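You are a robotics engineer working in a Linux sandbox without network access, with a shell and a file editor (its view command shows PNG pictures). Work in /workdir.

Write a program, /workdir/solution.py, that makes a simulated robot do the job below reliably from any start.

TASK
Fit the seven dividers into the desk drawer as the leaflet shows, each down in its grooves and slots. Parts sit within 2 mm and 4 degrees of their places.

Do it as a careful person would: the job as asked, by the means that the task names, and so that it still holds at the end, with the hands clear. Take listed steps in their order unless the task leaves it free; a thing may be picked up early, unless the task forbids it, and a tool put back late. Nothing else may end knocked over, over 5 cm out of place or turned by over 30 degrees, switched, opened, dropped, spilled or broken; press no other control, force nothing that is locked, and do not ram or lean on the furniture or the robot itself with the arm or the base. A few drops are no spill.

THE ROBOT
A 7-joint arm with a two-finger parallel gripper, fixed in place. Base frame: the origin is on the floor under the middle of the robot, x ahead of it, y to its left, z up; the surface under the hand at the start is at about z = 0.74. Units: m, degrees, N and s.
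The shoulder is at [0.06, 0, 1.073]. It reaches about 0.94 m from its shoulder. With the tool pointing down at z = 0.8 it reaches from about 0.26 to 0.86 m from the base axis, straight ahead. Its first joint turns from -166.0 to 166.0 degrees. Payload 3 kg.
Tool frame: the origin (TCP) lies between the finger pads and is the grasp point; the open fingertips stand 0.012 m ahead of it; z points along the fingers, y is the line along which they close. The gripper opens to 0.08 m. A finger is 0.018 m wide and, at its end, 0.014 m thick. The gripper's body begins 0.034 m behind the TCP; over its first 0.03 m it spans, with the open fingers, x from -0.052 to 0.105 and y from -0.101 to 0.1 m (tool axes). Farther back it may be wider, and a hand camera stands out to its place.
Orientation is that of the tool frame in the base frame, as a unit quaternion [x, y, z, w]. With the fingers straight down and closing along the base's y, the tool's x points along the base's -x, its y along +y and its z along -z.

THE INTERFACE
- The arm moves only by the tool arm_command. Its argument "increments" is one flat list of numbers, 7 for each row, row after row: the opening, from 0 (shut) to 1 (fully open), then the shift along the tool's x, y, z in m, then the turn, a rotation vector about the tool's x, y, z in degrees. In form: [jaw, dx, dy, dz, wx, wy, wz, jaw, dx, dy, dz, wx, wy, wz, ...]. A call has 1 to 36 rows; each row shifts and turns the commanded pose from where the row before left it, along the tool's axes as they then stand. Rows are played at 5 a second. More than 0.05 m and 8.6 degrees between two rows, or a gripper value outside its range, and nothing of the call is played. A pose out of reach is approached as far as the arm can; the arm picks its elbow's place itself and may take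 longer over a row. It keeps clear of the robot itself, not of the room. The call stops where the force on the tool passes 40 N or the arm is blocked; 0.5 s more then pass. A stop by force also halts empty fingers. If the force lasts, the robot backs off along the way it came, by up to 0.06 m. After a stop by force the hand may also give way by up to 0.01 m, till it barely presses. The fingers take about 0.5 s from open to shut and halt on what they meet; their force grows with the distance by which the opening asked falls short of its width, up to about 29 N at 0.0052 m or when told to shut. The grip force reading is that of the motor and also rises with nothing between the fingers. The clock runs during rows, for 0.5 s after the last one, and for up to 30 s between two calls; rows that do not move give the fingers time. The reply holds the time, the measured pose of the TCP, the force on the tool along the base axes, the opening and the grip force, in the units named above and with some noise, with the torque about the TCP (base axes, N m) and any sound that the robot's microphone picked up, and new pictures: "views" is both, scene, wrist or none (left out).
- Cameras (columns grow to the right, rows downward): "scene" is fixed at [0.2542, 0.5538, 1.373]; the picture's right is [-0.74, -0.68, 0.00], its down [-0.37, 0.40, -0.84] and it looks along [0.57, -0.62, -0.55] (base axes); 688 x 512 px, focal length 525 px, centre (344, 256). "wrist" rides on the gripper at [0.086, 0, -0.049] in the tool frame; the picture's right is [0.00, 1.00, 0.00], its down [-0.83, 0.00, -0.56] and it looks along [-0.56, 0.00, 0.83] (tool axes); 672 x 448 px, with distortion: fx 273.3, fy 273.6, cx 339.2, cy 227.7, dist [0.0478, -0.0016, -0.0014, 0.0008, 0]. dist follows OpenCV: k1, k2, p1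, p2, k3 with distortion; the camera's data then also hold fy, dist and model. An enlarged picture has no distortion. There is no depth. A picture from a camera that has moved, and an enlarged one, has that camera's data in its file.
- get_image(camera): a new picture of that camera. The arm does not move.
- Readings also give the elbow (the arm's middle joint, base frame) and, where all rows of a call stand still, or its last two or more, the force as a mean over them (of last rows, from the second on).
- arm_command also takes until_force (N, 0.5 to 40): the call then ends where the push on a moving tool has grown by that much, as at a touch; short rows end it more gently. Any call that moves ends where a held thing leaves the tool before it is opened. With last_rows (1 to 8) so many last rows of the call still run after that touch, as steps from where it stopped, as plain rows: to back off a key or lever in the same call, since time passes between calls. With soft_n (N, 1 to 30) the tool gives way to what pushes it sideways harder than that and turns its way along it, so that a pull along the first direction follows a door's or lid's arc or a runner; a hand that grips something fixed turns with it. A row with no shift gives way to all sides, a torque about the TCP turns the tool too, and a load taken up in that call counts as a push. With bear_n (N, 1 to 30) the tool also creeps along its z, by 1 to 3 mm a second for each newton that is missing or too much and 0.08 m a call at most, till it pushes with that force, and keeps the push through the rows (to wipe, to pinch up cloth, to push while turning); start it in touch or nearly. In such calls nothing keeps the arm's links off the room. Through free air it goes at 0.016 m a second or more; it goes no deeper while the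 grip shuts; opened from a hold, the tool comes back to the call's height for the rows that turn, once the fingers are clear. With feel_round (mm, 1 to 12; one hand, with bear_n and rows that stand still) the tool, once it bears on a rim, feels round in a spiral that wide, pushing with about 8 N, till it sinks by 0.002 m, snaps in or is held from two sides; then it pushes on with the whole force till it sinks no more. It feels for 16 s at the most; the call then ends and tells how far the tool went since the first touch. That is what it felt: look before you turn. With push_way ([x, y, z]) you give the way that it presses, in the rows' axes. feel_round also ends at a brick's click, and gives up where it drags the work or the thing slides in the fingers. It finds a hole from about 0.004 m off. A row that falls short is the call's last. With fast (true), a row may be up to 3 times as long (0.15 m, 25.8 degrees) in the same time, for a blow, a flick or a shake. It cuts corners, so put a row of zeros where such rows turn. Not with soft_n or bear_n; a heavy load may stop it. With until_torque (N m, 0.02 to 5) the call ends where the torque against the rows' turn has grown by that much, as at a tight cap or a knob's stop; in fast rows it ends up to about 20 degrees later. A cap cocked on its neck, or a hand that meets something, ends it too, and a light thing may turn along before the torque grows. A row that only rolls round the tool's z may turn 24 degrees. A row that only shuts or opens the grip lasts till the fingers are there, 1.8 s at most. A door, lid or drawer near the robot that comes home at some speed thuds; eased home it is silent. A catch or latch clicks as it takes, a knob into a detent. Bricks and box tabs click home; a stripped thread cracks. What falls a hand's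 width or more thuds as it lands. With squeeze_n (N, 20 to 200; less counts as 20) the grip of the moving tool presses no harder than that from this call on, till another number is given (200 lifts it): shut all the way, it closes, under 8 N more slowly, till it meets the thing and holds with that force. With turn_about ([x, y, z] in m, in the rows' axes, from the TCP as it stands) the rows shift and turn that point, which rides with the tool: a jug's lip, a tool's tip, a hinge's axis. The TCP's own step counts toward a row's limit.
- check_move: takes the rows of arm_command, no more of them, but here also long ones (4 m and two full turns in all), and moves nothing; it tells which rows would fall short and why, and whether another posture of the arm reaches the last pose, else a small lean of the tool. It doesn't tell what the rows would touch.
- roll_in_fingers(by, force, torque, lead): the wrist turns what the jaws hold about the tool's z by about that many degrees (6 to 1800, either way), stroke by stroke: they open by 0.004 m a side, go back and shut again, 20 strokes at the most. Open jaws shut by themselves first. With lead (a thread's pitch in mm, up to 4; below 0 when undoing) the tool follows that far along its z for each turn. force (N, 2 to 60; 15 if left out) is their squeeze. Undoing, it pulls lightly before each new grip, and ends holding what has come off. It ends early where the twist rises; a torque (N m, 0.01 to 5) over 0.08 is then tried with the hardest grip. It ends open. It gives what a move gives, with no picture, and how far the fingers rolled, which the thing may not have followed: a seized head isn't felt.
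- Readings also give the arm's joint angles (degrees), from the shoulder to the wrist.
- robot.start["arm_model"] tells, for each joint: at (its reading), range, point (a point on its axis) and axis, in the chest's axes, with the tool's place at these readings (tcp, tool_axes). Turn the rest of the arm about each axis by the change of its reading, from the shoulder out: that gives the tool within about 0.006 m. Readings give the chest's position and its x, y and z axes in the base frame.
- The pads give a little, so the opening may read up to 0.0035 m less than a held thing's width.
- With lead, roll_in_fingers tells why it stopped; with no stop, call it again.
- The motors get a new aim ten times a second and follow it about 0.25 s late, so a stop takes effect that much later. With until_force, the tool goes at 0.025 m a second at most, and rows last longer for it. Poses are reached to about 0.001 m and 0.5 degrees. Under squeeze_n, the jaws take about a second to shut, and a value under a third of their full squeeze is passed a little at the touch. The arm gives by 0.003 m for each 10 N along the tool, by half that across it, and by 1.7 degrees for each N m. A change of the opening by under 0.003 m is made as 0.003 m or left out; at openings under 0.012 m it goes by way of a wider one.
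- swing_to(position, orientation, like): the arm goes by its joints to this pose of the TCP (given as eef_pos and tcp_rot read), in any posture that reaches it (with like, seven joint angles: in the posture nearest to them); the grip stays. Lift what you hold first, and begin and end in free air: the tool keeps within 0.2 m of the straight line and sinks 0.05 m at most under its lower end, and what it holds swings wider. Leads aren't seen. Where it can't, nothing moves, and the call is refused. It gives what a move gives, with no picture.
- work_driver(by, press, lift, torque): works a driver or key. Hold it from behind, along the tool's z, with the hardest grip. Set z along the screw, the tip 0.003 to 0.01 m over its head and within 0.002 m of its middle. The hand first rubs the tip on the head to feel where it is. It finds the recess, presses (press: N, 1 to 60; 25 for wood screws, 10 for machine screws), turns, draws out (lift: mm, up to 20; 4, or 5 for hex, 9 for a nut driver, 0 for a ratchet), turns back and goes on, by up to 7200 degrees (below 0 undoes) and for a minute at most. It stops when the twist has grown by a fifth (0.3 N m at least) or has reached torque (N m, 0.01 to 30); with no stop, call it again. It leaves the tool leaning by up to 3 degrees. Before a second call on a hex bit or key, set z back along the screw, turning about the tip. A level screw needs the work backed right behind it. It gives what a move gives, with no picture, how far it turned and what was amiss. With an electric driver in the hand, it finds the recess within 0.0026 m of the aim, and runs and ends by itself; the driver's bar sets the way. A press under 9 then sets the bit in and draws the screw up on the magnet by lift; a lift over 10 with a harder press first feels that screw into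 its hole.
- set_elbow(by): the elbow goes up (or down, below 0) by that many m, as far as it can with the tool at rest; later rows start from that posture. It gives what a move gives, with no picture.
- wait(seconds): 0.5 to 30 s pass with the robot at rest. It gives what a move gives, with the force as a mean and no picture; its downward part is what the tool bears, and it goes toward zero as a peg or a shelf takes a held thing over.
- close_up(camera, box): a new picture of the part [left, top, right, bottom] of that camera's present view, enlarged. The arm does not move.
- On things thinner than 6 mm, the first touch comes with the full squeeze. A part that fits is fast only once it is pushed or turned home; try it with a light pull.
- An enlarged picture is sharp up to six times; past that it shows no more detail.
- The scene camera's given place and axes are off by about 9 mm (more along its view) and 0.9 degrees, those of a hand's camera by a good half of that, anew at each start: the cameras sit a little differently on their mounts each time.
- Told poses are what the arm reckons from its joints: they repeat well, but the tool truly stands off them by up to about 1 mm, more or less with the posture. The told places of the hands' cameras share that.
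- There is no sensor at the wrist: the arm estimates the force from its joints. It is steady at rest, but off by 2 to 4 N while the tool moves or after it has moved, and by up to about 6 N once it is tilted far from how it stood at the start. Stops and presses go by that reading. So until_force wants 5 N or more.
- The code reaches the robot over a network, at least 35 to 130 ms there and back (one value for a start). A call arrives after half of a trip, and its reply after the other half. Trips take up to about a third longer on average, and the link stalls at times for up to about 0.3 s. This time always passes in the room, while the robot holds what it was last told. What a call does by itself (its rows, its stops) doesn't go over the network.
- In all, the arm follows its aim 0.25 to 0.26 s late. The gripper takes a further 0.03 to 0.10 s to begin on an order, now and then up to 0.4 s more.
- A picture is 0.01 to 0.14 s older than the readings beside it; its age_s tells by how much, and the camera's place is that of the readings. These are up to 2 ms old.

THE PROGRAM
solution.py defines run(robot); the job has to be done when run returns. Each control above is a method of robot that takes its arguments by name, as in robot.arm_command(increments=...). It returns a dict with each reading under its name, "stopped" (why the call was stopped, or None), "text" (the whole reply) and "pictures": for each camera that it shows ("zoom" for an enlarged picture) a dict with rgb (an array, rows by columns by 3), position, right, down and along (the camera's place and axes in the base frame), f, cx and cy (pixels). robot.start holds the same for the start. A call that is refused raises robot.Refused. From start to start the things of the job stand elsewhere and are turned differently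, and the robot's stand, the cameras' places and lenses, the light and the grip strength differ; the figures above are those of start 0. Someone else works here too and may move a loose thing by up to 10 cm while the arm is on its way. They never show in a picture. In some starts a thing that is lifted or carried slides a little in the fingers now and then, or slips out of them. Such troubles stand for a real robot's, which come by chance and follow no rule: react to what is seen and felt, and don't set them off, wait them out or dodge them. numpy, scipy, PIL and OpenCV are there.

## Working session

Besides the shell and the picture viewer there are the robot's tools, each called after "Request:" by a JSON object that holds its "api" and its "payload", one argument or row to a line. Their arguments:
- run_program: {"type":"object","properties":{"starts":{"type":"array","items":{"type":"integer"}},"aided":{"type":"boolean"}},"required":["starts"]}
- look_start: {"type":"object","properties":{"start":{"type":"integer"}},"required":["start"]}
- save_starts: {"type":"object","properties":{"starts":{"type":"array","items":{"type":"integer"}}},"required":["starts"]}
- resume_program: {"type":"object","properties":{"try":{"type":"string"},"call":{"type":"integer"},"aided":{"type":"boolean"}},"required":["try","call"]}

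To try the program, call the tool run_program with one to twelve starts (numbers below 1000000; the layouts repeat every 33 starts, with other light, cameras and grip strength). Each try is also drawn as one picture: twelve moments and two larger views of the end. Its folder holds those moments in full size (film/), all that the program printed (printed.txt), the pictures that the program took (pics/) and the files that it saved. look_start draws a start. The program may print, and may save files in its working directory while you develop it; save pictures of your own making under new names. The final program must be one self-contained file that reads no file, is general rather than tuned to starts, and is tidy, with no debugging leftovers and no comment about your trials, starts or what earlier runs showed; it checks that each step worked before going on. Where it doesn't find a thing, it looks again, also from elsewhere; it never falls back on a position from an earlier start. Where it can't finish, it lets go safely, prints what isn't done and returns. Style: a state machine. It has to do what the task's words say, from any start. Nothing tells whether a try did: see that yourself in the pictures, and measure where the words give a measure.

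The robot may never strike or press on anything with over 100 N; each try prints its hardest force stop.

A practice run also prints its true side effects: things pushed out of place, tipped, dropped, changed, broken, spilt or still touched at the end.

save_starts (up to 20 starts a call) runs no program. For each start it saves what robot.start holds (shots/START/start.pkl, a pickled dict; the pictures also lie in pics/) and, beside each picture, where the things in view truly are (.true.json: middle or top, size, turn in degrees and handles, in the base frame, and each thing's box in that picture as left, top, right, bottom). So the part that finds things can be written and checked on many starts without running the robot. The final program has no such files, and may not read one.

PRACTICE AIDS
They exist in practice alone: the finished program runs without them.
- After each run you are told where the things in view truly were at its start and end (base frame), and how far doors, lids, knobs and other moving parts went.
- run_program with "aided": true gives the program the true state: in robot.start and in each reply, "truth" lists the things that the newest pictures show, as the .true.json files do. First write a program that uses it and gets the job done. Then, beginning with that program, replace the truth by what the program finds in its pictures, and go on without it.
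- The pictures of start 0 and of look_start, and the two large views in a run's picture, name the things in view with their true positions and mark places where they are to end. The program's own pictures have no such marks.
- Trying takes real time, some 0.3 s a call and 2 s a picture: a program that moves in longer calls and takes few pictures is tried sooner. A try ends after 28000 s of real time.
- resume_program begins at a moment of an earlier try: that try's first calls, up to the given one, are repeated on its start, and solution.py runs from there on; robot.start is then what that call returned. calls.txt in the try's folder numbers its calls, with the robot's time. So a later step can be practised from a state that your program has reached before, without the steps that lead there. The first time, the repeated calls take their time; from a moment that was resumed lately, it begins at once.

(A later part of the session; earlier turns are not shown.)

```bash
cd /workdir; ls; ls dev; wc -l dev/p*.py; cat dev/build.sh; cat dev/p1_model.py
```

```text
__pycache__
dev
dev_bak1
pics
runs
shots
solution.py
start0
build.sh
explore_head.py
geo.pkl
geo.py
lib.py
mount3.pkl
p1_model.py
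p2_vision.py
p3_stray.py
p4_grips.py
p5_arm.py
p6_job.py
rep.py
t_coarse.py
t_col.py
t_find.py
t_fit.py
t_fit2.py
t_hand.py
t_like.py
t_one.py
t_plan.py
t_sheet.py
t_tone.py
t_two.py
tail.py
tri.py
x_deep.py
x_drop.py
x_hand.py
  237 dev/p1_model.py
  240 dev/p2_vision.py
   95 dev/p3_stray.py
  154 dev/p4_grips.py
   87 dev/p5_arm.py
  488 dev/p6_job.py
 1301 total
#!/bin/bash
# usage: build.sh final | build.sh VERBOSE [extra.py]
cd /workdir/dev
cat p[1-9]_*.py > ../solution.py
if [ "$1" != final ]; then
  echo "" >> ../solution.py
  echo "VERBOSE = $1" >> ../solution.py
  echo "STATES = $(python3 - <<'PY'
import re
s=open('/workdir/solution.py').read()
print(re.findall(r'    def (\w+)\(self\)',s[s.index('- states'):]))
PY
)" >> ../solution.py
  cat tail.py >> ../solution.py
  [ -n "$2" ] && cat $2 >> ../solution.py
fi
python3 -m py_compile ../solution.py && wc -l ../solution.py
"""Fit the seven dividers into the desk drawer, as the leaflet shows.

The leaflet's order: the two long dividers (slots up) into the side grooves, the two cross
dividers (slots down) from front to back, then the three short ones from the front wall over
both long ones.

The kit is found by its colours and then measured by fitting the edges of a model of it to
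the hand camera's pictures. The held divider and the drawer are measured in the same picture,
so that errors of the arm and of the camera's mount drop out of the alignment.

Lengths are in mm and angles in degrees; poses are 4 x 4 matrices.
"""
from collections import Counter, namedtuple
from itertools import product

import cv2
import numpy as np
from numpy.linalg import inv, norm
from scipy.optimize import least_squares
from scipy.spatial.transform import Rotation

RANDOM = np.random.default_rng(0)


# ---------------------------------------------------------------------------------- poses

def pose(at=(0, 0, 0), yaw=0, pitch=0, roll=0):
    matrix = np.eye(4)
    matrix[:3, :3] = Rotation.from_euler("ZYX", [yaw, pitch, roll], degrees=True).as_matrix()
    matrix[:3, 3] = at
    return matrix


def motion(steps):
    """Poses from 6-vectors: a shift and a rotation vector."""
    steps = np.asarray(steps, float)
    flat = steps.reshape(-1, 6)
    poses = np.tile(np.eye(4), (len(flat), 1, 1))
    poses[:, :3, :3] = Rotation.from_rotvec(flat[:, 3:], degrees=True).as_matrix()
    poses[:, :3, 3] = flat[:, :3]
    return poses.reshape(steps.shape[:-1] + (4, 4))


def along(axis, amounts):
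    """Poses that shift along (0 to 2) or turn about (3 to 5) one axis."""
    return motion(np.multiply.outer(amounts, np.eye(6)[axis]))


def step_between(start, end):
    """The 6-vector that leads from one pose to another, in the axes of the first."""
    change = inv(start) @ end
    return np.r_[change[:3, 3], Rotation.from_matrix(change[:3, :3]).as_rotvec(degrees=True)]


def transform(poses, points):
    turns = np.swapaxes(poses[..., :3, :3], -1, -2)
    return np.asarray(points, float) @ turns + poses[..., None, :3, 3]


def raised(frame, height):
    return pose((0, 0, height)) @ frame


def heading(frame):
    return np.degrees(np.arctan2(frame[1, 0], frame[0, 0]))


def levelled(frame):
    return pose(frame[:3, 3], heading(frame))


def is_near(first, second, tolerances):
    return (np.abs(step_between(first, second)) < tolerances).all()


def distinct(poses, tolerances, most):
    """The numbers of the first poses that are not near one before them."""
    kept = []
    for number, candidate in enumerate(poses):
        if not any(is_near(poses[other], candidate, tolerances) for other in kept):
            kept.append(number)
        if len(kept) == most:
            break
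    return kept


# ---------------------------------------------------------------------- the model of the kit
# Drawer frame: the middle of its inside, on the board; x to the back, y to the left, z up.
# Divider frame: its middle; x along it, y through it, z up.

BOARD_TOP = 755
WALL_TOP, PANEL_TOP, FLOOR_TOP, HOLDER_TOP = 62, 74, 6, 18
HALF_HEIGHT, HALF_THICK, HALF_SLOT = 25, 2, 2.5
LONG_GROOVES, CROSS_GROOVES, SHORT_GROOVES = (35, -35), (50, -50), (100, 0, -100)

Kind = namedtuple("Kind", "name half slots slots_up reversible holder_blocks grips")
LONG = Kind("long", 153.5, (-100, -50, 0, 50, 100), True, True, 124, (0, -12, -25))
CROSS = Kind("cross", 108.5, (-35, 35), False, True, 70, (-54, -60, -66, -72, -78))
SHORT = Kind("short", 77.75, (-4.25, 65.75), False, False, 40, (-23, -29, -35, -41, -47))
FLIPS = [pose(), pose(roll=180), pose(yaw=180), pose(pitch=180)]

SEAT = FLOOR_TOP + HALF_HEIGHT
PLACES = ([(LONG, pose((x, 0, SEAT), 90)) for x in LONG_GROOVES]
          + [(CROSS, pose((0, y, SEAT))) for y in CROSS_GROOVES]
          + [(SHORT, pose((-30.75, y, SEAT))) for y in SHORT_GROOVES])
HOLDERS = [(kind, pose((-10, y, HALF_HEIGHT)))
           for kind, ys in ((LONG, (225, 270)), (CROSS, (315, 360)), (SHORT, (-235, -285, -335)))
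           for y in ys]

# Log brightness, log(red / green), log(green / blue).
COLOURS = {"table": (5.29, .07, .16), "board": (4.75, -.06, -.04), "block": (5.1, .08, .2),
           "white": (5.35, .01, .02), "wall": (5.1, .19, .2), "finger": (4.4, 0, 0),
           "long": (4.9, .25, .45), "cross": (4.5, .25, .13), "short": (4.74, -.17, .19)}
MATERIALS = list(COLOURS)


class Body:
    """A rigid thing: boxes that hide and obstruct, and edges that can be measured."""

    def __init__(self, boxes, edges=(), spacing=3):
        self.pose = np.eye(4)
        self.boxes = np.sort(np.array([box[1:] for box in boxes], float), axis=2)
        self.materials = np.array([MATERIALS.index(box[0]) for box in boxes])
        self.bounds = np.c_[self.boxes[..., 0].min(0), self.boxes[..., 1].max(0)][None]
        points, directions, numbers = [], [], []
        for number, (start, end) in enumerate(np.array(edges, float)):
            length = norm(end - start)
            count = max(3, int(length / spacing))
            points += list(start + np.outer((np.arange(count) + 1) / (count + 1), end - start))
            directions += [(end - start) / length] * count
            numbers += [number] * count
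        self.points, self.directions = np.array(points), np.array(directions)
        self.edge_numbers = np.array(numbers)


def make_board():
    boxes = [("board", (-170, 150), (-400, 400), (-15, 0))]
    for (kind, holder), end, side in product(HOLDERS, (-1, 1), (-1, 1)):
        x, y = holder[0, 3] + end * kind.holder_blocks, holder[1, 3]
        boxes.append(("block", (x - 10, x + 10), (y + 3 * side, y + 9 * side), (0, HOLDER_TOP)))
    for side, x in product((-1, 1), (-70, 66)):
        boxes.append(("block", (x - 20, x + 20), (163 * side, 178 * side), (0, 10)))
    return Body(boxes)


def make_surroundings():
    """The table, and the room that the leaflet may take up behind the board."""
    leaflet = [("table", (180 + z / 2, 400), (-280, 280), (-15, z + 15)) for z in range(0, 250, 40)]
    return Body([("table", (-600, 600), (-900, 900), (-60, -15)), *leaflet])


def make_drawer():
    boxes = [("white", (-105, 105), (-150, 150), (0, FLOOR_TOP)),
             ("white", (-133, -117), (-174, 174), (0, PANEL_TOP)),
             ("block", (-152, -133), (-12, 12), (25, 50))]
    edges = [((116.8, -150, WALL_TOP), (116.8, 150, WALL_TOP))]
    edges += [((x, -172, PANEL_TOP), (x, 172, PANEL_TOP)) for x in (-132.8, -117)]
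    for side in (-1, 1):
        boxes += [("wall", (-117, 117), (150 * side, 162 * side), (0, WALL_TOP)),
                  ("wall", (105 * side, 117 * side), (-162, 162), (0, WALL_TOP))]
        edges += [((-105, 161.8 * side, WALL_TOP), (113, 161.8 * side, WALL_TOP)),
                  ((-132, 173.7 * side, PANEL_TOP), (-118, 173.7 * side, PANEL_TOP)),
                  ((-117, 173.7 * side, 4), (-117, 173.7 * side, PANEL_TOP - 2))]
    walls = [(pose((0, 150, 0)), 105, LONG_GROOVES), (pose((0, -150, 0)), 105, LONG_GROOVES),
             (pose((105, 0, 0), 90), 150, CROSS_GROOVES),
             (pose((-105, 0, 0), 90), 150, CROSS_GROOVES + SHORT_GROOVES)]
    for wall, half, grooves in walls:
        cuts = [-half, *sorted(grooves), half]
        for (a, b), z in product(zip(cuts, cuts[1:]), (FLOOR_TOP, WALL_TOP)):
            edges.append(transform(wall, [(a + 5, 0, z), (b - 5, 0, z)]))
        for groove, side in product(grooves, (-HALF_SLOT, HALF_SLOT)):
            edges.append(transform(wall, [(groove + side, 0, FLOOR_TOP + 2),
                                          (groove + side, 0, WALL_TOP - 4)]))
    return Body(boxes, edges)


class Divider(Body):
    def __init__(self, kind, holder):
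        self.kind, self.holder, self.place = kind, holder, None
        up = 1 if kind.slots_up else -1
        half, top, thick = kind.half, HALF_HEIGHT * up, (-HALF_THICK, HALF_THICK)
        at_slotted, at_plain = (2, 3) if kind.slots_up else (3, 2)
        outline = [(2 - half, -top), (-half, at_plain * up - top),
                   (-half, top - at_slotted * up), (2 - half, top)]
        for slot in kind.slots:
            left, right = slot - HALF_SLOT, slot + HALF_SLOT
            outline += [(left - 2, top), (left, top - 3 * up), (left, 0),
                        (right, 0), (right, top - 3 * up), (right + 2, top)]
        outline += [(-x, z) for x, z in outline[3::-1]]
        edges = [((x, thick[0], z), (x, thick[1], z)) for x, z in outline]
        for (a, b), y in product(zip(outline, outline[1:] + outline[:1]), thick):
            if norm(np.subtract(a, b)) > 4:
                edges.append(((a[0], y, a[1]), (b[0], y, b[1])))
        boxes = [(kind.name, (2 - half, half - 2), thick, (-top, 0)),
                 (kind.name, (-half, half), thick, (3 * up - top, 0))]
        cuts = [-half - HALF_SLOT, *kind.slots, half + HALF_SLOT]
        for a, b in zip(cuts, cuts[1:]):
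            a, b = a + HALF_SLOT, b - HALF_SLOT
            boxes += [(kind.name, (a + 2, b - 2), thick, (-up, top)),
                      (kind.name, (a, b), thick, (-up, top - 3 * up))]
        super().__init__(boxes, edges, spacing=2)
        self.pose = holder


def make_fingers(opening):
    boxes = []
    for side in (-1, 1):
        inner = opening / 2 + .2
        boxes += [("finger", (-11, 11), (inner * side, (inner + 19) * side), (-9, 14)),
                  ("finger", (-13, 14), ((inner + 7) * side, (inner + 27) * side), (-22, -4)),
                  ("finger", (-13, 16), ((inner + 12) * side, (inner + 33) * side), (-60, -18))]
    return Body(boxes)


def first_hits(origin, rays, boxes, inset):
    """For each ray and box, the multiple of the ray at which it enters the box."""
    rays = np.where(np.abs(rays) < 1e-9, 1e-9, rays)[:, None]
    low = (boxes[..., 0] + inset - origin) / rays
    high = (boxes[..., 1] - inset - origin) / rays
    enter, leave = np.minimum(low, high).max(2), np.maximum(low, high).min(2)
    return np.where((enter < leave) & (leave > 0), enter, np.inf)


def cast(origin, points, bodies, inset=.25):
    """The rays from origin through points: where each first meets a body, and what material."""
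    nearest, materials = np.full(len(points), np.inf), np.zeros(len(points), int)
    for body in bodies:
        start = transform(inv(body.pose), [origin])[0]
        rays = transform(inv(body.pose), points) - start
        near = np.flatnonzero(first_hits(start, rays, body.bounds, inset)[:, 0] < nearest)
        hits = first_hits(start, rays[near], body.boxes, inset)
        closer = hits.min(1) < nearest[near]
        nearest[near[closer]] = hits.min(1)[closer]
        materials[near[closer]] = body.materials[hits.argmin(1)[closer]]
    return nearest, materials
```

```bash
cd /workdir; cat dev/p4_grips.py dev/p5_arm.py
```

```text
# ------------------------------------------------------------------ gripping a stray divider

TOOL_DOWN = pose(pitch=180)
FINGERTIP = 12              # ahead of the TCP
GRIP_HEIGHT = 14            # of the TCP over the middle of a divider, in the usual grip
FACES, EDGES = 2 * HALF_THICK, 2 * HALF_HEIGHT

# The hand as boxes in the tool frame, drawn out backward along the way that it comes.
# The fingertips are taken short, since they may touch what a divider lies on.
HAND = np.array([[(-22, 22), (-102, 102), (-400, -34)], [(-53, -28), (-26, 26), (-400, -44)],
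                 [(20, 80), (-7, 7), (-400, -62)], [(65, 106), (-15, 15), (-400, -45)],
                 [(-48, 48), (-48, 48), (-400, -105)]])
FINGER = np.array([[(-10, 10), (0, thickness), (-400, z)]
                   for thickness, z in ((14.5, 9), (18, 0), (22, -10), (27, -21))])

# The tool's pose and opening, the size that the fingers shut on, and the divider's pose in them.
Grip = namedtuple("Grip", "cost tool opening size grasp")
# The tool's pose with the fingertips on a divider, and the shift in the base frame.
Drag = namedtuple("Drag", "tool shift")


def hand_boxes(openings):
    boxes = np.r_[HAND, FINGER, FINGER * [[1], [-1], [1]]]
    sides = np.r_[np.zeros(len(HAND)), np.ones(len(FINGER)), -np.ones(len(FINGER))]
    return boxes + np.multiply.outer(np.outer(openings, sides), [[0], [.5], [0]])


def clearance(frames, boxes, bodies, floor):
    """For each frame and its boxes, the least gap to the bodies; not exact below the floor."""
    least, backs = np.full(len(frames), 20.), inv(frames)
    middles, halves = boxes.mean(3), np.ptp(boxes, axis=3) / 2
    for body in bodies:
        left = np.flatnonzero(least > floor)
        seen = backs[left] @ body.pose
        own = np.swapaxes(seen[:, :3, :3], 1, 2)
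        crossed = np.cross(own[:, :, None], np.eye(3)).reshape(-1, 9, 3) + 1e-9
        axes = np.concatenate([np.broadcast_to(np.eye(3), own.shape), own, crossed], axis=1)
        axes = np.swapaxes(axes / norm(axes, axis=2, keepdims=True), 1, 2)
        centres, extents = middles[left] @ axes, halves[left] @ np.abs(axes)
        for box in body.boxes:
            apart = np.abs(transform(seen, [box.mean(1)]) @ axes - centres) - extents
            apart -= (np.ptp(box, axis=1) / 2 @ np.abs(own @ axes))[:, None]
            least[left] = np.minimum(least[left], apart.max(2).min(1))
    return least


def wrist_turn(tools):
    """The tool's yaw from the arm's bearing, counted within the range of the last joint."""
    yaw = np.arctan2(-tools[..., 0, 1], tools[..., 1, 1])
    bearing = np.arctan2(tools[..., 1, 3], tools[..., 0, 3])
    return (np.degrees(yaw - bearing) + 135) % 360 - 135


def rank_tools(cost, tools, openings, checks):
    """The numbers of the best tool poses that stay clear in each (shift, bodies) of checks."""
    tilt = np.degrees(np.arccos(np.clip(-tools[:, 2, 2], -1, 1)))
    cost = cost + (tilt / 25) ** 2 + (np.maximum(np.abs(wrist_turn(tools) - 45) - 110, 0) / 30) ** 2
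    chosen = np.flatnonzero(np.isfinite(cost) & (tilt < 62))
    least = np.full(len(cost), np.inf)
    for shift, bodies in checks:
        gaps = clearance(pose(shift) @ tools[chosen], hand_boxes(openings[chosen]), bodies, 1.5)
        least[chosen] = np.minimum(least[chosen], gaps)
        chosen = chosen[gaps > 1.5]
    chosen = chosen[np.argsort((cost + (np.maximum(5 - least, 0) / 3) ** 2)[chosen])]
    return chosen[distinct(tools[chosen], (60, 60, 60, 10, 10, 10), 20)]


def spots_along(kind):
    count = int((kind.half - 10) / 12)
    return np.r_[np.linspace(-1, 1, 2 * count + 1) * (kind.half - 10), kind.grips[::2]]


def face_grips(kind, frame):
    """The grips on both faces, over the top edge of frame. Where the tool leans against the
    divider, the fingers pinch its edge and turn it into line as they lift it."""
    spot, overlap, swing, lean, spare = np.array(list(product(
        spots_along(kind), (23, 15), range(-15, 61, 15),
        (-45, -35, -25, -15, -8, 0, 8, 15, 25, 35, 45), (8, 16)))).T
    pinch = along(0, spot) @ along(2, HALF_HEIGHT - overlap / 2)
    hand = along(2, FINGERTIP - overlap / 2) @ along(4, swing) @ TOOL_DOWN
    leaning = frame @ pinch @ along(3, lean)
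    opening = (overlap * np.abs(np.sin(np.radians(lean))) + FACES) / np.cos(np.radians(lean)) + spare
    cost = (np.abs(spot - np.median(kind.grips)) / 100 + (spot / 100) ** 2 + (swing / 25) ** 2
            + (lean / 15) ** 2 + .7 * (overlap < 20) + .7 * (spare < 10))
    cost[(np.abs(lean) > 15) & (leaning[:, 2, 2] < frame[2, 2])] = np.inf
    return Grip(cost, leaning @ hand, opening, np.full(len(cost), FACES), inv(pinch @ hand))


def edge_grips(kind, frame):
    """The grips on both long edges, over the +y face of frame."""
    spot, depth, swing, lean, opening = np.array(list(product(
        spots_along(kind), (2.5, 6, 11), range(-15, 31, 15), range(-16, 17, 8), (57, 64)))).T
    rise = HALF_HEIGHT * np.abs(np.sin(np.radians(lean)))
    offset = (along(0, spot) @ pose(roll=-90) @ along(2, FINGERTIP - depth - rise)
              @ along(4, swing) @ along(3, lean) @ TOOL_DOWN)
    cost = (5 + (spot / 60) ** 2 + (swing / 20) ** 2 + (lean / 10) ** 2 + (11 - depth) / 5
            + .7 * (opening < 60))
    cost[depth + 2 * rise > 17] = np.inf
    return Grip(cost, frame @ offset, opening, np.full(len(cost), EDGES), inv(offset))


def plan_grips(kind, frame, others, sizes=(FACES, EDGES), whim=0):
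    """The ways to grip a divider that lies at frame, the best first."""
    parts = []
    for (number, flip), size in product(enumerate(FLIPS), sizes):
        grips = (face_grips if size == FACES else edge_grips)(kind, frame @ flip)
        if number % (2 if kind.reversible else 4):
            # A wrong way round: after such a grip on its faces it has to be laid down again.
            grips = grips._replace(grasp=grips.grasp @ flip, cost=grips.cost + 12 * (size == FACES))
        parts.append(grips)
    grips = Grip(*map(np.concatenate, zip(*parts)))
    itself = Body([(kind.name, (-kind.half, kind.half), (-HALF_THICK, HALF_THICK), (-HALF_HEIGHT, HALF_HEIGHT))])
    itself.pose = frame
    cost = grips.cost + RANDOM.uniform(0, whim, len(grips.cost))
    ranked = rank_tools(cost, grips.tool, grips.opening, [((0, 0, 0), [itself, *others])])
    return [Grip(*[values[number] for values in grips]) for number in ranked]


def drag_shifts(divider, others):
    """The level shifts along which a divider can slide, first those that let it be gripped."""
    found = []
    for turn in (0, 180, 90, -90, 20, -20, 160, -160):
        way = pose(yaw=heading(divider.pose) + turn)[:3, 0]
        shifts = np.outer(np.arange(10, 141, 10), way)
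        frames = np.array([pose(shift) @ divider.pose for shift in shifts])
        gaps = clearance(frames, np.tile(divider.bounds, (len(frames), 1, 1, 1)), others, -2)
        free = np.cumprod(gaps > -2).sum()
        for number in range(1, free, 2):
            grips = plan_grips(divider.kind, frames[number], others)
            cost = grips[0].cost + number / 3 if grips else 50 - number + RANDOM.uniform(0, 15)
            found.append((cost, shifts[min(number + 1, free - 1)]))
            if cost < 15:
                break
        found.append((80 + RANDOM.uniform(), shifts[2]))
    return [shift for _, shift in sorted(found, key=lambda entry: entry[0])]


def plan_drags(divider, others):
    """The ways to drag a divider to a better place with the fingertips, the best first."""
    count, frame = 1500, divider.pose
    up = 1 if abs(frame[2, 1]) > .35 else 2
    points = RANDOM.uniform(-.8, .8, (count, 3)) * divider.bounds[0, :, 1]
    points[:, up] = np.sign(frame[2, up]) * divider.bounds[0, up, 1]
    tools = (along(3, RANDOM.normal(0, 15, count)) @ along(4, RANDOM.normal(0, 15, count))
             @ along(5, RANDOM.uniform(0, 360, count)) @ TOOL_DOWN)
    tools[:, :3, 3] = transform(frame, points) - FINGERTIP * tools[:, :3, 2]
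    squareness = np.abs(tools[:, :3, 2] @ frame[:3, up])
    cost = ((points / (40, 10, 15)) ** 2).sum(1) + 10 * (1 - squareness)
    for shift in drag_shifts(divider, others):
        checks = [(share * shift, others) for share in np.linspace(0, 1, int(norm(shift) / 15) + 2)]
        for number in rank_tools(cost, tools, np.zeros(count), checks)[:5]:
            yield Drag(tools[number], shift)


# ---------------------------------------------------------------------------------- the arm

SHOULDER, REACH = np.array([60, 0]), 785
TOUCH_FORCE, FULL_OPENING = 8, 80


class Slipped(Exception):
    """What the fingers held has left them."""


class Arm:
    """Moves the tool to poses of the base frame, and takes pictures."""

    def __init__(self, robot):
        self.robot = robot
        self.note(robot.start)
        self.aim, self.opening, self.load = self.tool, FULL_OPENING, None
        self.told_mount = inv(self.tool) @ camera_pose(robot.start["pictures"]["wrist"])
        self.mount = self.told_mount

    def note(self, reply):
        self.tool = pose(1000 * np.asarray(reply["eef_pos"]))
        self.tool[:3, :3] = Rotation.from_quat(reply["tcp_rot"]).as_matrix()
        self.width = 1000 * reply["width"]

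    def rows_through(self, targets, stride, turn=7):
        """The rows that lead through the targets, and the aim after each."""
        rows, aims = [], [self.aim]
        for target in targets:
            start, whole = aims[-1], step_between(aims[-1], target)
            count = int(max(norm(whole[:3]) / stride, norm(whole[3:]) / turn)) + 1
            for share in np.arange(1, count + 1) / count:
                step = step_between(aims[-1], start @ motion(whole * share))
                step = np.r_[step[:3].round(1), step[3:].round(2)]
                rows.append([self.opening / FULL_OPENING, *step[:3] / 1000, *step[3:]])
                aims.append(aims[-1] @ motion(step))
        rest = [self.opening / FULL_OPENING] + 6 * [0]
        return rows + 2 * [rest], aims[1:] + 2 * aims[-1:]

    def reaches(self, *targets):
        rows, _ = self.rows_through(targets, 150, 30)
        return "short" not in self.robot.check_move(increments=np.ravel(rows[:36]).tolist())["text"]

    def move(self, *targets, stride=35, **options):
        """Goes through the targets in straight lines; tells whether nothing stopped it."""
        rows, aims = self.rows_through(targets, stride)
        for first in range(0, len(rows), 36):
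            part = slice(first, first + 36)
            reply = self.robot.arm_command(increments=np.ravel(rows[part]).tolist(), **options)
            self.note(reply)
            arrived = not reply["stopped"] and is_near(aims[part][-1], self.tool, (4, 4, 4, 2, 2, 2))
            self.aim = aims[part][-1] if arrived else self.tool
            if self.load and not self.spans(self.load):
                self.load = None
                raise Slipped
            if not arrived:
                return False
        return True

    def touch(self, target, force=TOUCH_FORCE):
        """Goes gently toward the target; tells whether the way was free."""
        return self.move(target, stride=4, until_force=force)

    def spans(self, size):
        return .85 * size - 1.4 < self.width < size + 2.5

    def grip(self, size):
        """Shuts the fingers; tells whether they hold something of that size."""
        self.open(0)
        self.load = size if self.spans(size) else None
        return self.load is not None

    def open(self, opening):
        self.opening, self.load = opening, None
        self.move(self.aim)

    def view_of(self, picture):
        tool = camera_pose(picture) @ inv(self.told_mount)
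        return View(picture, tool, self.width, self.mount)

    def look(self):
        return self.view_of(self.robot.get_image(camera="wrist")["pictures"]["wrist"])

    def look_from_room(self):
        return View(self.robot.get_image(camera="scene")["pictures"]["scene"])
```

```bash
cd /workdir; cat dev/p6_job.py
```

```text
# ---------------------------------------------------------------------------------- the job

TRAVEL_HEIGHT, SEARCH_HEIGHT = 140, 200     # of the TCP over the board
CLEAR, HOVER, ENTERED = 100, 66, 55         # of a held divider's lowest point over the board
STAND_OFF = 40                              # from which the hand comes straight in
APPROACH_OPENING, RELEASE_OPENING, LOOSE_OPENING = 24, 16, 12
CALIBRATION_POSES = [pose((-30, 0, 185), 0, 15), pose((-20, -10, 160), -60), pose((-10, 0, 160)),
                     pose((-60, 0, 210), 0, -15), pose((-20, -20, 170), 80)]
SEARCH_ANGLES = [(70, 0), (10, 15), (-55, 0)]
SEARCH_SPOTS = [(-30, 0), (-30, 280), (-30, -280), (-240, 0), (-240, 280), (-240, -280),
                (-60, 470), (-60, -470)]

# The top of the drawer's front panel serves to change grips: a divider stands on it,
# or lies on it with its top edge jutting out toward the robot.
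STANDING = pose((-125, 0, PANEL_TOP + HALF_HEIGHT), 90)
LYING = pose((-128, 0, PANEL_TOP + HALF_THICK), 90, 0, -90)


class GiveUp(Exception):
    """A step has failed too often."""


def backed(tool, distance):
    return tool @ pose((0, 0, -distance))


def lower_corners(kind, frame):
    return transform(frame, [(-kind.half, 0, -HALF_HEIGHT), (kind.half, 0, -HALF_HEIGHT)])


class Job:
    """The state machine: each state is a method that returns the next one."""

    def __init__(self, robot):
        self.arm, self.palette = Arm(robot), Palette()
        self.board, self.drawer, self.surroundings = make_board(), make_drawer(), make_surroundings()
        self.dividers = [Divider(kind, holder) for kind, holder in HOLDERS]
        self.bodies = [self.board, self.drawer, *self.dividers]
        self.set_kit(pose((700, 0, BOARD_TOP)))
        pictures = robot.start["pictures"]
        self.views = [View(pictures["scene"]), self.arm.view_of(pictures["wrist"])]
        self.number = self.divider = self.grasp = self.grip = None
        self.spots, self.attempts = [], Counter()

    # ---------------------------------------------------------------- helpers: the model

    def attempt(self, what, most):
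        """Counts an attempt at a step for the present divider; returns how many came before."""
        before = self.attempts[what, self.number]
        if before == most:
            raise GiveUp(f"could not {what}")
        self.attempts[what, self.number] += 1
        return before

    def set_kit(self, frame):
        change = frame @ inv(self.board.pose)
        for body in (self.surroundings, *self.bodies):
            body.pose = change @ body.pose
        self.set_drawer(frame)

    def set_drawer(self, frame):
        self.drawer.pose = frame
        for divider in self.dividers:
            if divider.place is not None:
                divider.pose = frame @ PLACES[divider.place][1]

    def others(self, body):
        return [other for other in self.bodies if other is not body]

    def obstacles(self):
        return [self.surroundings, *self.others(self.divider)]

    def place(self):
        return self.drawer.pose @ PLACES[self.number][1]

    def height(self, frame):
        return frame[2, 3] - self.drawer.pose[2, 3]

    def lower_edge(self):
        """The heights of the two ends of the divider's lower edge."""
        return lower_corners(self.divider.kind, inv(self.drawer.pose) @ self.divider.pose)[:, 2]

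    def usual_grasp(self, frame):
        """The grasp that keeps the divider within reach both at frame and at its place."""
        for spot in self.divider.kind.grips:
            offset = pose((spot, 0, GRIP_HEIGHT)) @ TOOL_DOWN
            if all(norm((at @ offset)[:2, 3] - SHOULDER) < REACH for at in (frame, self.place())):
                break
        return inv(offset)

    def grasp_is_good(self):
        return self.arm.load == FACES and is_near(
            inv(self.usual_grasp(self.place())), inv(self.grasp), (18, 3, 7, 3, 6, 3))

    # --------------------------------------------------------------- helpers: looking

    def fit(self, body, views, spread, **options):
        return fit_edges(body, views, self.others(body), spread, **options)

    def fit_drawer(self, view, spread):
        fit = self.fit(self.drawer, [view], spread)
        found = fit.support > .48 and fit.score > 600
        if found:
            self.set_drawer(fit.pose)
        return found

    def look_at_kit(self):
        """A view whose camera is set right by the drawer, where enough of that shows."""
        view = self.arm.look()
        fit = self.fit(self.drawer, [view], (2, 2, 1, .3, .3, .5))
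        if fit.support > .48 and fit.slack[:3].max() < .15:
            view.camera = self.drawer.pose @ inv(fit.pose) @ view.camera
        return view

    def look_round(self, spot):
        """Views of a point of the base frame from several sides."""
        views, self.arm.opening = [], FULL_OPENING
        for yaw, pitch in SEARCH_ANGLES:
            tool = pose(spot, heading(self.drawer.pose) + yaw, pitch) @ TOOL_DOWN
            camera = tool @ self.arm.mount @ pose(roll=10)
            self.travel(pose(spot - camera[:3, 3] - 250 * camera[:3, 2]) @ tool, SEARCH_HEIGHT)
            views.append(self.look_at_kit())
        return views

    def measure_grasp(self, view):
        """Updates how the divider sits in the fingers; tells whether it was seen there."""
        options = dict(start=view.tool @ self.grasp, pivot=inv(self.grasp))
        roll = .03 if self.arm.load == FACES else 8
        turned = self.fit(self.divider, [view], (.3, .3, .3, .03, 3, .2), **options)
        slid = self.fit(self.divider, [view], (4, .3, 12, roll, 5, .2), **options)
        fit = slid if slid.score > 1.15 * turned.score else turned
        if fit.support > .5:
            self.grasp = inv(view.tool) @ fit.pose
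        self.divider.pose = view.tool @ self.grasp
        return fit.support > .5

    def seating(self, divider, number, views):
        """How far the worse end of a divider stands out of its place, or None if it is not there."""
        place = self.drawer.pose @ PLACES[number][1]
        fit = self.fit(divider, views, (.5, .4, 4, .4, 2, .15), start=place)
        ends = lower_corners(divider.kind, inv(place) @ fit.pose)
        return np.abs(ends[:, 2] + HALF_HEIGHT).max() if fit.support > .58 else None

    # ---------------------------------------------------------------- helpers: moving

    def over_drawer(self, offset):
        return levelled(self.drawer.pose) @ offset @ TOOL_DOWN

    def at_height(self, tool, height):
        return raised(tool, height - self.height(tool))

    def route(self, target, height=TRAVEL_HEIGHT):
        """Waypoints to the target, so high that the hand and its load clear the kit."""
        stops = [self.arm.aim, target]
        turn = wrist_turn(target) - wrist_turn(self.arm.aim)
        if abs(turn) > 120:
            halfway = pose(yaw=turn / 2) @ self.arm.aim
            halfway[:3, 3] = (self.arm.aim[:3, 3] + target[:3, 3]) / 2
            stops.insert(1, halfway)
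        points = np.array([corner for box in HAND for corner in product(*box)])
        if self.arm.load:
            points = np.r_[points, transform(self.grasp, list(product(*self.divider.bounds[0])))]
        turns = np.concatenate([start @ motion(np.outer(np.linspace(0, 1, 9), step_between(start, end)))
                                for start, end in zip(stops, stops[1:])])
        height = max(height, self.height(target), CLEAR - (turns[:, 2, :3] @ points.T).min())
        return [self.at_height(stop, height) for stop in stops] + [target]

    def travel(self, target, height=TRAVEL_HEIGHT):
        return self.arm.move(*self.route(target, height), stride=25 if self.arm.load else 35)

    def back_off(self, distance):
        self.arm.move(backed(self.arm.aim, distance), stride=12)

    def tool_for(self, frame, lower_edge):
        """The tool's pose that has the held divider over frame, its lower edge at that height."""
        return raised(frame, lower_edge - FLOOR_TOP) @ inv(self.grasp)

    def lower(self, height, force=TOUCH_FORCE):
        """Lowers the held divider till its lower edge is that high, or till it meets something."""
        return self.arm.touch(raised(self.arm.aim, height - self.lower_edge().mean()), force)

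    def can_reach(self, tool, *further):
        return self.arm.reaches(*self.route(backed(tool, STAND_OFF), SEARCH_HEIGHT), tool, *further)

    def set_on_panel(self, frame, force):
        """Brings the held divider down on the front panel, to that pose of the drawer frame."""
        self.set_drawer(self.board.pose)
        frame = self.drawer.pose @ frame
        over_panel = self.arm.aim.copy()
        over_panel[:2, 3] = (frame @ inv(self.grasp))[:2, 3]
        self.travel(over_panel)
        self.travel(raised(frame @ inv(self.grasp), 45))
        self.measure_grasp(self.arm.look())
        self.arm.move(raised(frame @ inv(self.grasp), 34), stride=8)
        self.arm.load, self.divider.pose = None, frame
        self.arm.touch(raised(frame @ inv(self.grasp), -1.5), force)

    # ------------------------------------------------------------ states: finding the kit

    def survey(self):
        """Finds the kit by its colours, then measures the drawer from above."""
        self.attempt("find the drawer", 5)
        self.set_kit(search_kit(self.views, self.bodies, self.board.pose)[0])
        self.travel(self.over_drawer(pose((-50, 0, 260))))
        view = self.arm.look()
        self.set_kit(match_kit([view], self.bodies, self.board.pose, self.board.pose)[0])
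        if not self.fit_drawer(view, (10, 10, 5, .7, .7, 2)):
            return self.stand_back
        self.set_kit(levelled(self.drawer.pose))
        return self.calibrate

    def stand_back(self):
        """Takes new views for a survey, from higher up and from another side each time."""
        side = (-1) ** self.attempts["find the drawer", self.number]
        self.travel(self.over_drawer(pose((-200, 150 * side, 320), -25 * side)))
        self.views = [self.arm.look_from_room(), self.arm.look()]
        return self.survey

    def calibrate(self):
        """Measures the camera's mount, the drawer's pose and the colours from several views."""
        sightings, self.views = [], []
        for offset in CALIBRATION_POSES:
            self.arm.move(self.over_drawer(offset))
            view = self.arm.look()
            if self.fit_drawer(view, (5, 5, 4, .7, .7, 1)):
                sightings.append((view.tool, inv(view.camera) @ self.drawer.pose))
                self.set_kit(self.drawer.pose)
                self.palette.learn(view, self.bodies)
        if len(sightings) < len(CALIBRATION_POSES) - 1:
            return self.stand_back
        self.arm.mount, frame = solve_mount(sightings, self.arm.told_mount, self.drawer.pose)
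        self.set_kit(levelled(frame))
        return self.lift if self.arm.load else self.choose

    # ---------------------------------------------------------- states: fitting a divider

    def choose(self):
        """Takes on the leaflet's next place."""
        filled = {divider.place for divider in self.dividers}
        self.number = next((n for n in range(len(PLACES)) if n not in filled), None)
        if self.number is None:
            return self.review
        self.divider = next(divider for divider in self.dividers
                            if divider.place is None and divider.kind is PLACES[self.number][0])
        in_holder = is_near(self.board.pose @ self.divider.holder, self.divider.pose, (20, 3, 3, 5, 3, 3))
        return self.locate if in_holder else self.search

    def locate(self):
        """Measures the divider in its holder from close by."""
        self.arm.opening = APPROACH_OPENING
        self.grasp = self.usual_grasp(self.divider.pose)
        self.travel(raised(levelled(self.divider.pose) @ inv(self.grasp), 45))
        fit = self.fit(self.divider, [self.arm.look()], (6, 4, .7, .5, .1, 1))
        if fit.support < .6:
            return self.search
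        self.divider.pose = fit.pose
        return self.pick

    def pick(self):
        target = levelled(self.divider.pose) @ inv(self.grasp)
        self.arm.move(raised(target, 25))
        if self.arm.touch(target) and self.arm.grip(FACES):
            view = self.arm.look()
            offset = step_between(view.tool @ TOOL_DOWN, self.divider.pose)
            self.grasp = TOOL_DOWN @ motion(offset * (1, 0, 1, 0, 1, 0))
            if self.measure_grasp(view):
                self.arm.move(raised(self.arm.aim, 25), stride=8)
                return self.carry
        return self.let_go

    def carry(self):
        self.travel(self.tool_for(levelled(self.place()), HOVER + 25))
        view = self.arm.look()
        if not self.measure_grasp(view) or not self.grasp_is_good():
            return self.regrip
        return self.align if self.fit_drawer(view, (4, 4, 2, .3, .3, 1)) else self.stand_back

    def align(self):
        """Steers the divider, just over the walls, till both its ends are over their grooves."""
        self.attempt("line the divider up with its grooves", 12)
        aim = self.tool_for(levelled(self.place()), HOVER)
        for count in range(16):
            # The joints stick on small steps, so each try comes in afresh from the same side.
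            self.arm.move(raised(aim, 8) @ pose(yaw=1.5), raised(aim, 4), aim, stride=8)
            view = self.arm.look()
            if not (self.measure_grasp(view) and self.grasp_is_good()
                    and self.fit_drawer(view, (2, 2, 1, .15, .15, .5))):
                break
            ends = lower_corners(self.divider.kind, inv(self.place()) @ self.divider.pose)
            across, lengthwise = np.abs(ends[:, 1]).max(), abs(ends[:, 0].mean())
            level = np.abs(self.lower_edge() - HOVER).max() < 2.5
            if level and max(across, lengthwise) < .4 + .03 * count:
                return self.enter
            miss = step_between(view.tool, self.tool_for(self.place(), HOVER))
            miss[3] = 0
            aim = aim @ motion(miss * (1 if count == 0 or not level else .6))
        return self.carry

    def enter(self):
        """Lowers the divider a little way into its grooves, and sees that both ends went in."""
        self.lower(ENTERED)
        if self.measure_grasp(self.arm.look()) and np.abs(self.lower_edge() - ENTERED).max() < 2:
            return self.seat
        self.arm.move(raised(self.arm.aim, 18), stride=6)
        return self.align

    def seat(self):
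        self.lower(FLOOR_TOP - 1)
        self.arm.open(RELEASE_OPENING)
        self.back_off(30)
        self.divider.pose = self.place()
        return self.inspect

    def inspect(self):
        """Measures the divider in the drawer from two sides."""
        self.attempt("get the divider down in its grooves", 10)
        side = PLACES[self.number][1][1, 3]
        self.arm.move(self.at_height(self.arm.aim, TRAVEL_HEIGHT))
        views = [self.look_at_kit()]
        self.travel(self.over_drawer(pose((-45, side - np.copysign(100, side), TRAVEL_HEIGHT))))
        views.append(self.look_at_kit())
        error = self.seating(self.divider, self.number, views)
        if error is not None and error < 1.5:
            self.divider.place = self.number
            return self.choose
        return self.search if error is None or self.attempts["press it home", self.number] else self.press

    def press(self):
        """Pushes a divider that stands high down with the fingertips, near each end."""
        self.attempt("press it home", 3)
        self.arm.opening = 0
        for end in (-1, 1):
            target = self.place() @ pose((end * (self.divider.kind.half - 30), 0, HALF_HEIGHT + 11)) @ TOOL_DOWN
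            self.travel(raised(target, 25))
            self.arm.touch(target, 15)
        return self.inspect

    def review(self):
        """Measures all dividers once more, with the hand clear of the drawer."""
        self.attempt("keep all dividers down", 4)
        views = self.look_round(transform(self.drawer.pose, [(-15, 0, 40)])[0])
        for divider in self.dividers:
            error = self.seating(divider, divider.place, views)
            if error is None or error > 1.8:
                self.divider, self.number, divider.place = divider, divider.place, None
                return self.inspect
        return None

    # ------------------------------------------------- states: taking up a stray divider

    def slipped(self):
        self.divider.pose = self.arm.tool @ self.grasp
        return self.let_go

    def let_go(self):
        self.arm.open(min(self.arm.width + 12, FULL_OPENING))
        self.back_off(STAND_OFF)
        return self.search

    def search(self):
        """Makes sure of the drawer, and lists where to look: first where the divider was last."""
        self.attempt("take the divider up", 20)
        self.arm.opening = FULL_OPENING
        self.set_drawer(self.board.pose)
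        self.travel(self.over_drawer(pose((-30, 0, SEARCH_HEIGHT))), SEARCH_HEIGHT)
        last, self.divider.pose = self.divider.pose, raised(self.divider.pose, -1000)
        found = self.fit_drawer(self.arm.look(), (4, 4, 2, .3, .3, 1))
        if not found or not is_near(self.board.pose, self.drawer.pose, (3, 3, 3, 1, 1, 1)):
            return self.stand_back
        self.set_drawer(self.board.pose)
        self.spots = [(inv(self.board.pose) @ last)[:2, 3], *SEARCH_SPOTS]
        return self.scan

    def scan(self):
        if not self.spots:
            raise GiveUp("could not find the divider")
        self.attempt("find the divider", 60)
        spot = transform(self.board.pose, [(*self.spots.pop(0), 30)])[0]
        self.views = self.look_round(spot)
        found = find_stray(self.divider, self.views, self.obstacles(), self.palette, spot)
        if found is None:
            return self.scan
        if norm(found[:2, 3] - spot[:2]) > 110:
            self.spots.insert(0, (inv(self.board.pose) @ found)[:2, 3])
            return self.scan
        self.divider.pose = found
        flips = FLIPS[::2] if self.divider.kind.reversible else FLIPS[:1]
        if any(is_near(self.place(), found @ flip, (2, 2, 1.5, 2, 1, 1)) for flip in flips):
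            return self.inspect
        return self.plan

    def plan(self):
        """Chooses a grip that is clear and in reach; after failures, less by the book."""
        seen = inv(self.board.pose) @ self.divider.pose
        juts_out = norm((seen[:3, 3] - LYING[:3, 3])[::2]) < 6 and seen[0, 2] < -.98
        grips = plan_grips(self.divider.kind, self.divider.pose, self.obstacles(),
                           [FACES] if juts_out else [FACES, EDGES],
                           whim=min(self.attempts["get a grip", self.number], 4))
        self.grip = next((grip for grip in grips if self.can_reach(grip.tool)), None)
        return self.take if self.grip else self.drag

    def take(self):
        """Measures the divider once more from close by, and grips it as planned."""
        self.arm.opening, self.grasp = self.grip.opening, self.grip.grasp
        self.travel(backed(self.grip.tool, STAND_OFF), SEARCH_HEIGHT)
        fit = self.fit(self.divider, [self.arm.look()], (1.5, 1.5, 1.5, 1, .3, .3))
        target = self.grip.tool
        if fit.support > .5:
            target = fit.pose @ inv(self.divider.pose) @ target
        self.arm.move(backed(target, 32), stride=8)
        self.arm.touch(target, 6)
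        if is_near(target, self.arm.tool, (3, 3, 4, 2, 2, 2)):
            self.arm.open(0)
            self.arm.touch(raised(self.arm.aim, 20), 25)
            if self.arm.grip(self.grip.size):
                return self.lift
        self.attempt("get a grip", 10)
        return self.let_go

    def drag(self):
        """Slides a divider that cannot be gripped where it lies, with the fingertips on it."""
        self.attempt("get the divider free", 8)
        drag = next((drag for drag in plan_drags(self.divider, self.obstacles())
                     if self.can_reach(drag.tool, pose(drag.shift) @ drag.tool)), None)
        if drag is None:
            raise GiveUp("could not get at the divider")
        self.arm.opening = 0
        self.travel(backed(drag.tool, STAND_OFF), SEARCH_HEIGHT)
        if not self.arm.touch(backed(drag.tool, -6), 5):
            self.arm.move(pose(drag.shift) @ self.arm.aim, stride=5, bear_n=5)
            self.divider.pose = pose(drag.shift) @ self.divider.pose
        self.back_off(30)
        self.arm.aim = self.arm.tool
        return self.search

    def lift(self):
        """Lifts the divider clear, and goes on by how it sits in the fingers."""
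        self.attempt("bring the divider upright", 25)
        if not self.arm.touch(raised(self.arm.aim, 30), 20):
            self.attempt("get a grip", 10)
            return self.let_go
        self.arm.move(self.route(self.arm.aim)[0], stride=12)
        self.measure_grasp(self.arm.look())
        if self.grasp_is_good():
            return self.carry
        upright = self.arm.load == FACES and self.grasp[1, 1] > .9 and self.grasp[2, 2] < 0
        return self.regrip if upright else self.lay

    def regrip(self):
        """Stands the divider on the panel between loose fingers, and shifts to the usual grip."""
        self.attempt("change the grip", 10)
        self.set_on_panel(STANDING, 6)
        self.grasp = self.usual_grasp(self.place())
        target = self.divider.pose @ inv(self.grasp)
        turned = target.copy()
        turned[:3, 3] = self.arm.aim[:3, 3]
        self.arm.open(LOOSE_OPENING)
        self.arm.move(turned, target, stride=8)
        return self.lift if self.arm.grip(FACES) else self.let_go

    def lay(self):
        """Lays the divider flat on the panel, where a finger can get under its edge."""
        tool = inv(self.grasp)
        if self.arm.load == EDGES:
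            frames, force = [LYING @ flip for flip in FLIPS[::2]], 6
        else:
            # Held by its faces it comes down aslant, and the panel levers it flat in the fingers.
            pinch = pose((0, 0, HALF_HEIGHT - 8))
            frames, force = [LYING @ pinch @ pose(roll=45) @ inv(pinch) @ flip for flip in FLIPS], 25
        frame = min(frames, key=lambda frame: (frame @ tool)[2, 2])
        self.set_on_panel(frame @ pose((-35, 0, 0)), force)
        return self.let_go


def run(robot):
    job = Job(robot)
    state = job.survey
    try:
        while state:
            try:
                state = state()
            except Slipped:
                state = job.slipped
        print("All seven dividers are in place.")
    except GiveUp as reason:
        print("Not done:", reason)
        job.arm.look()
        job.arm.look_from_room()
```

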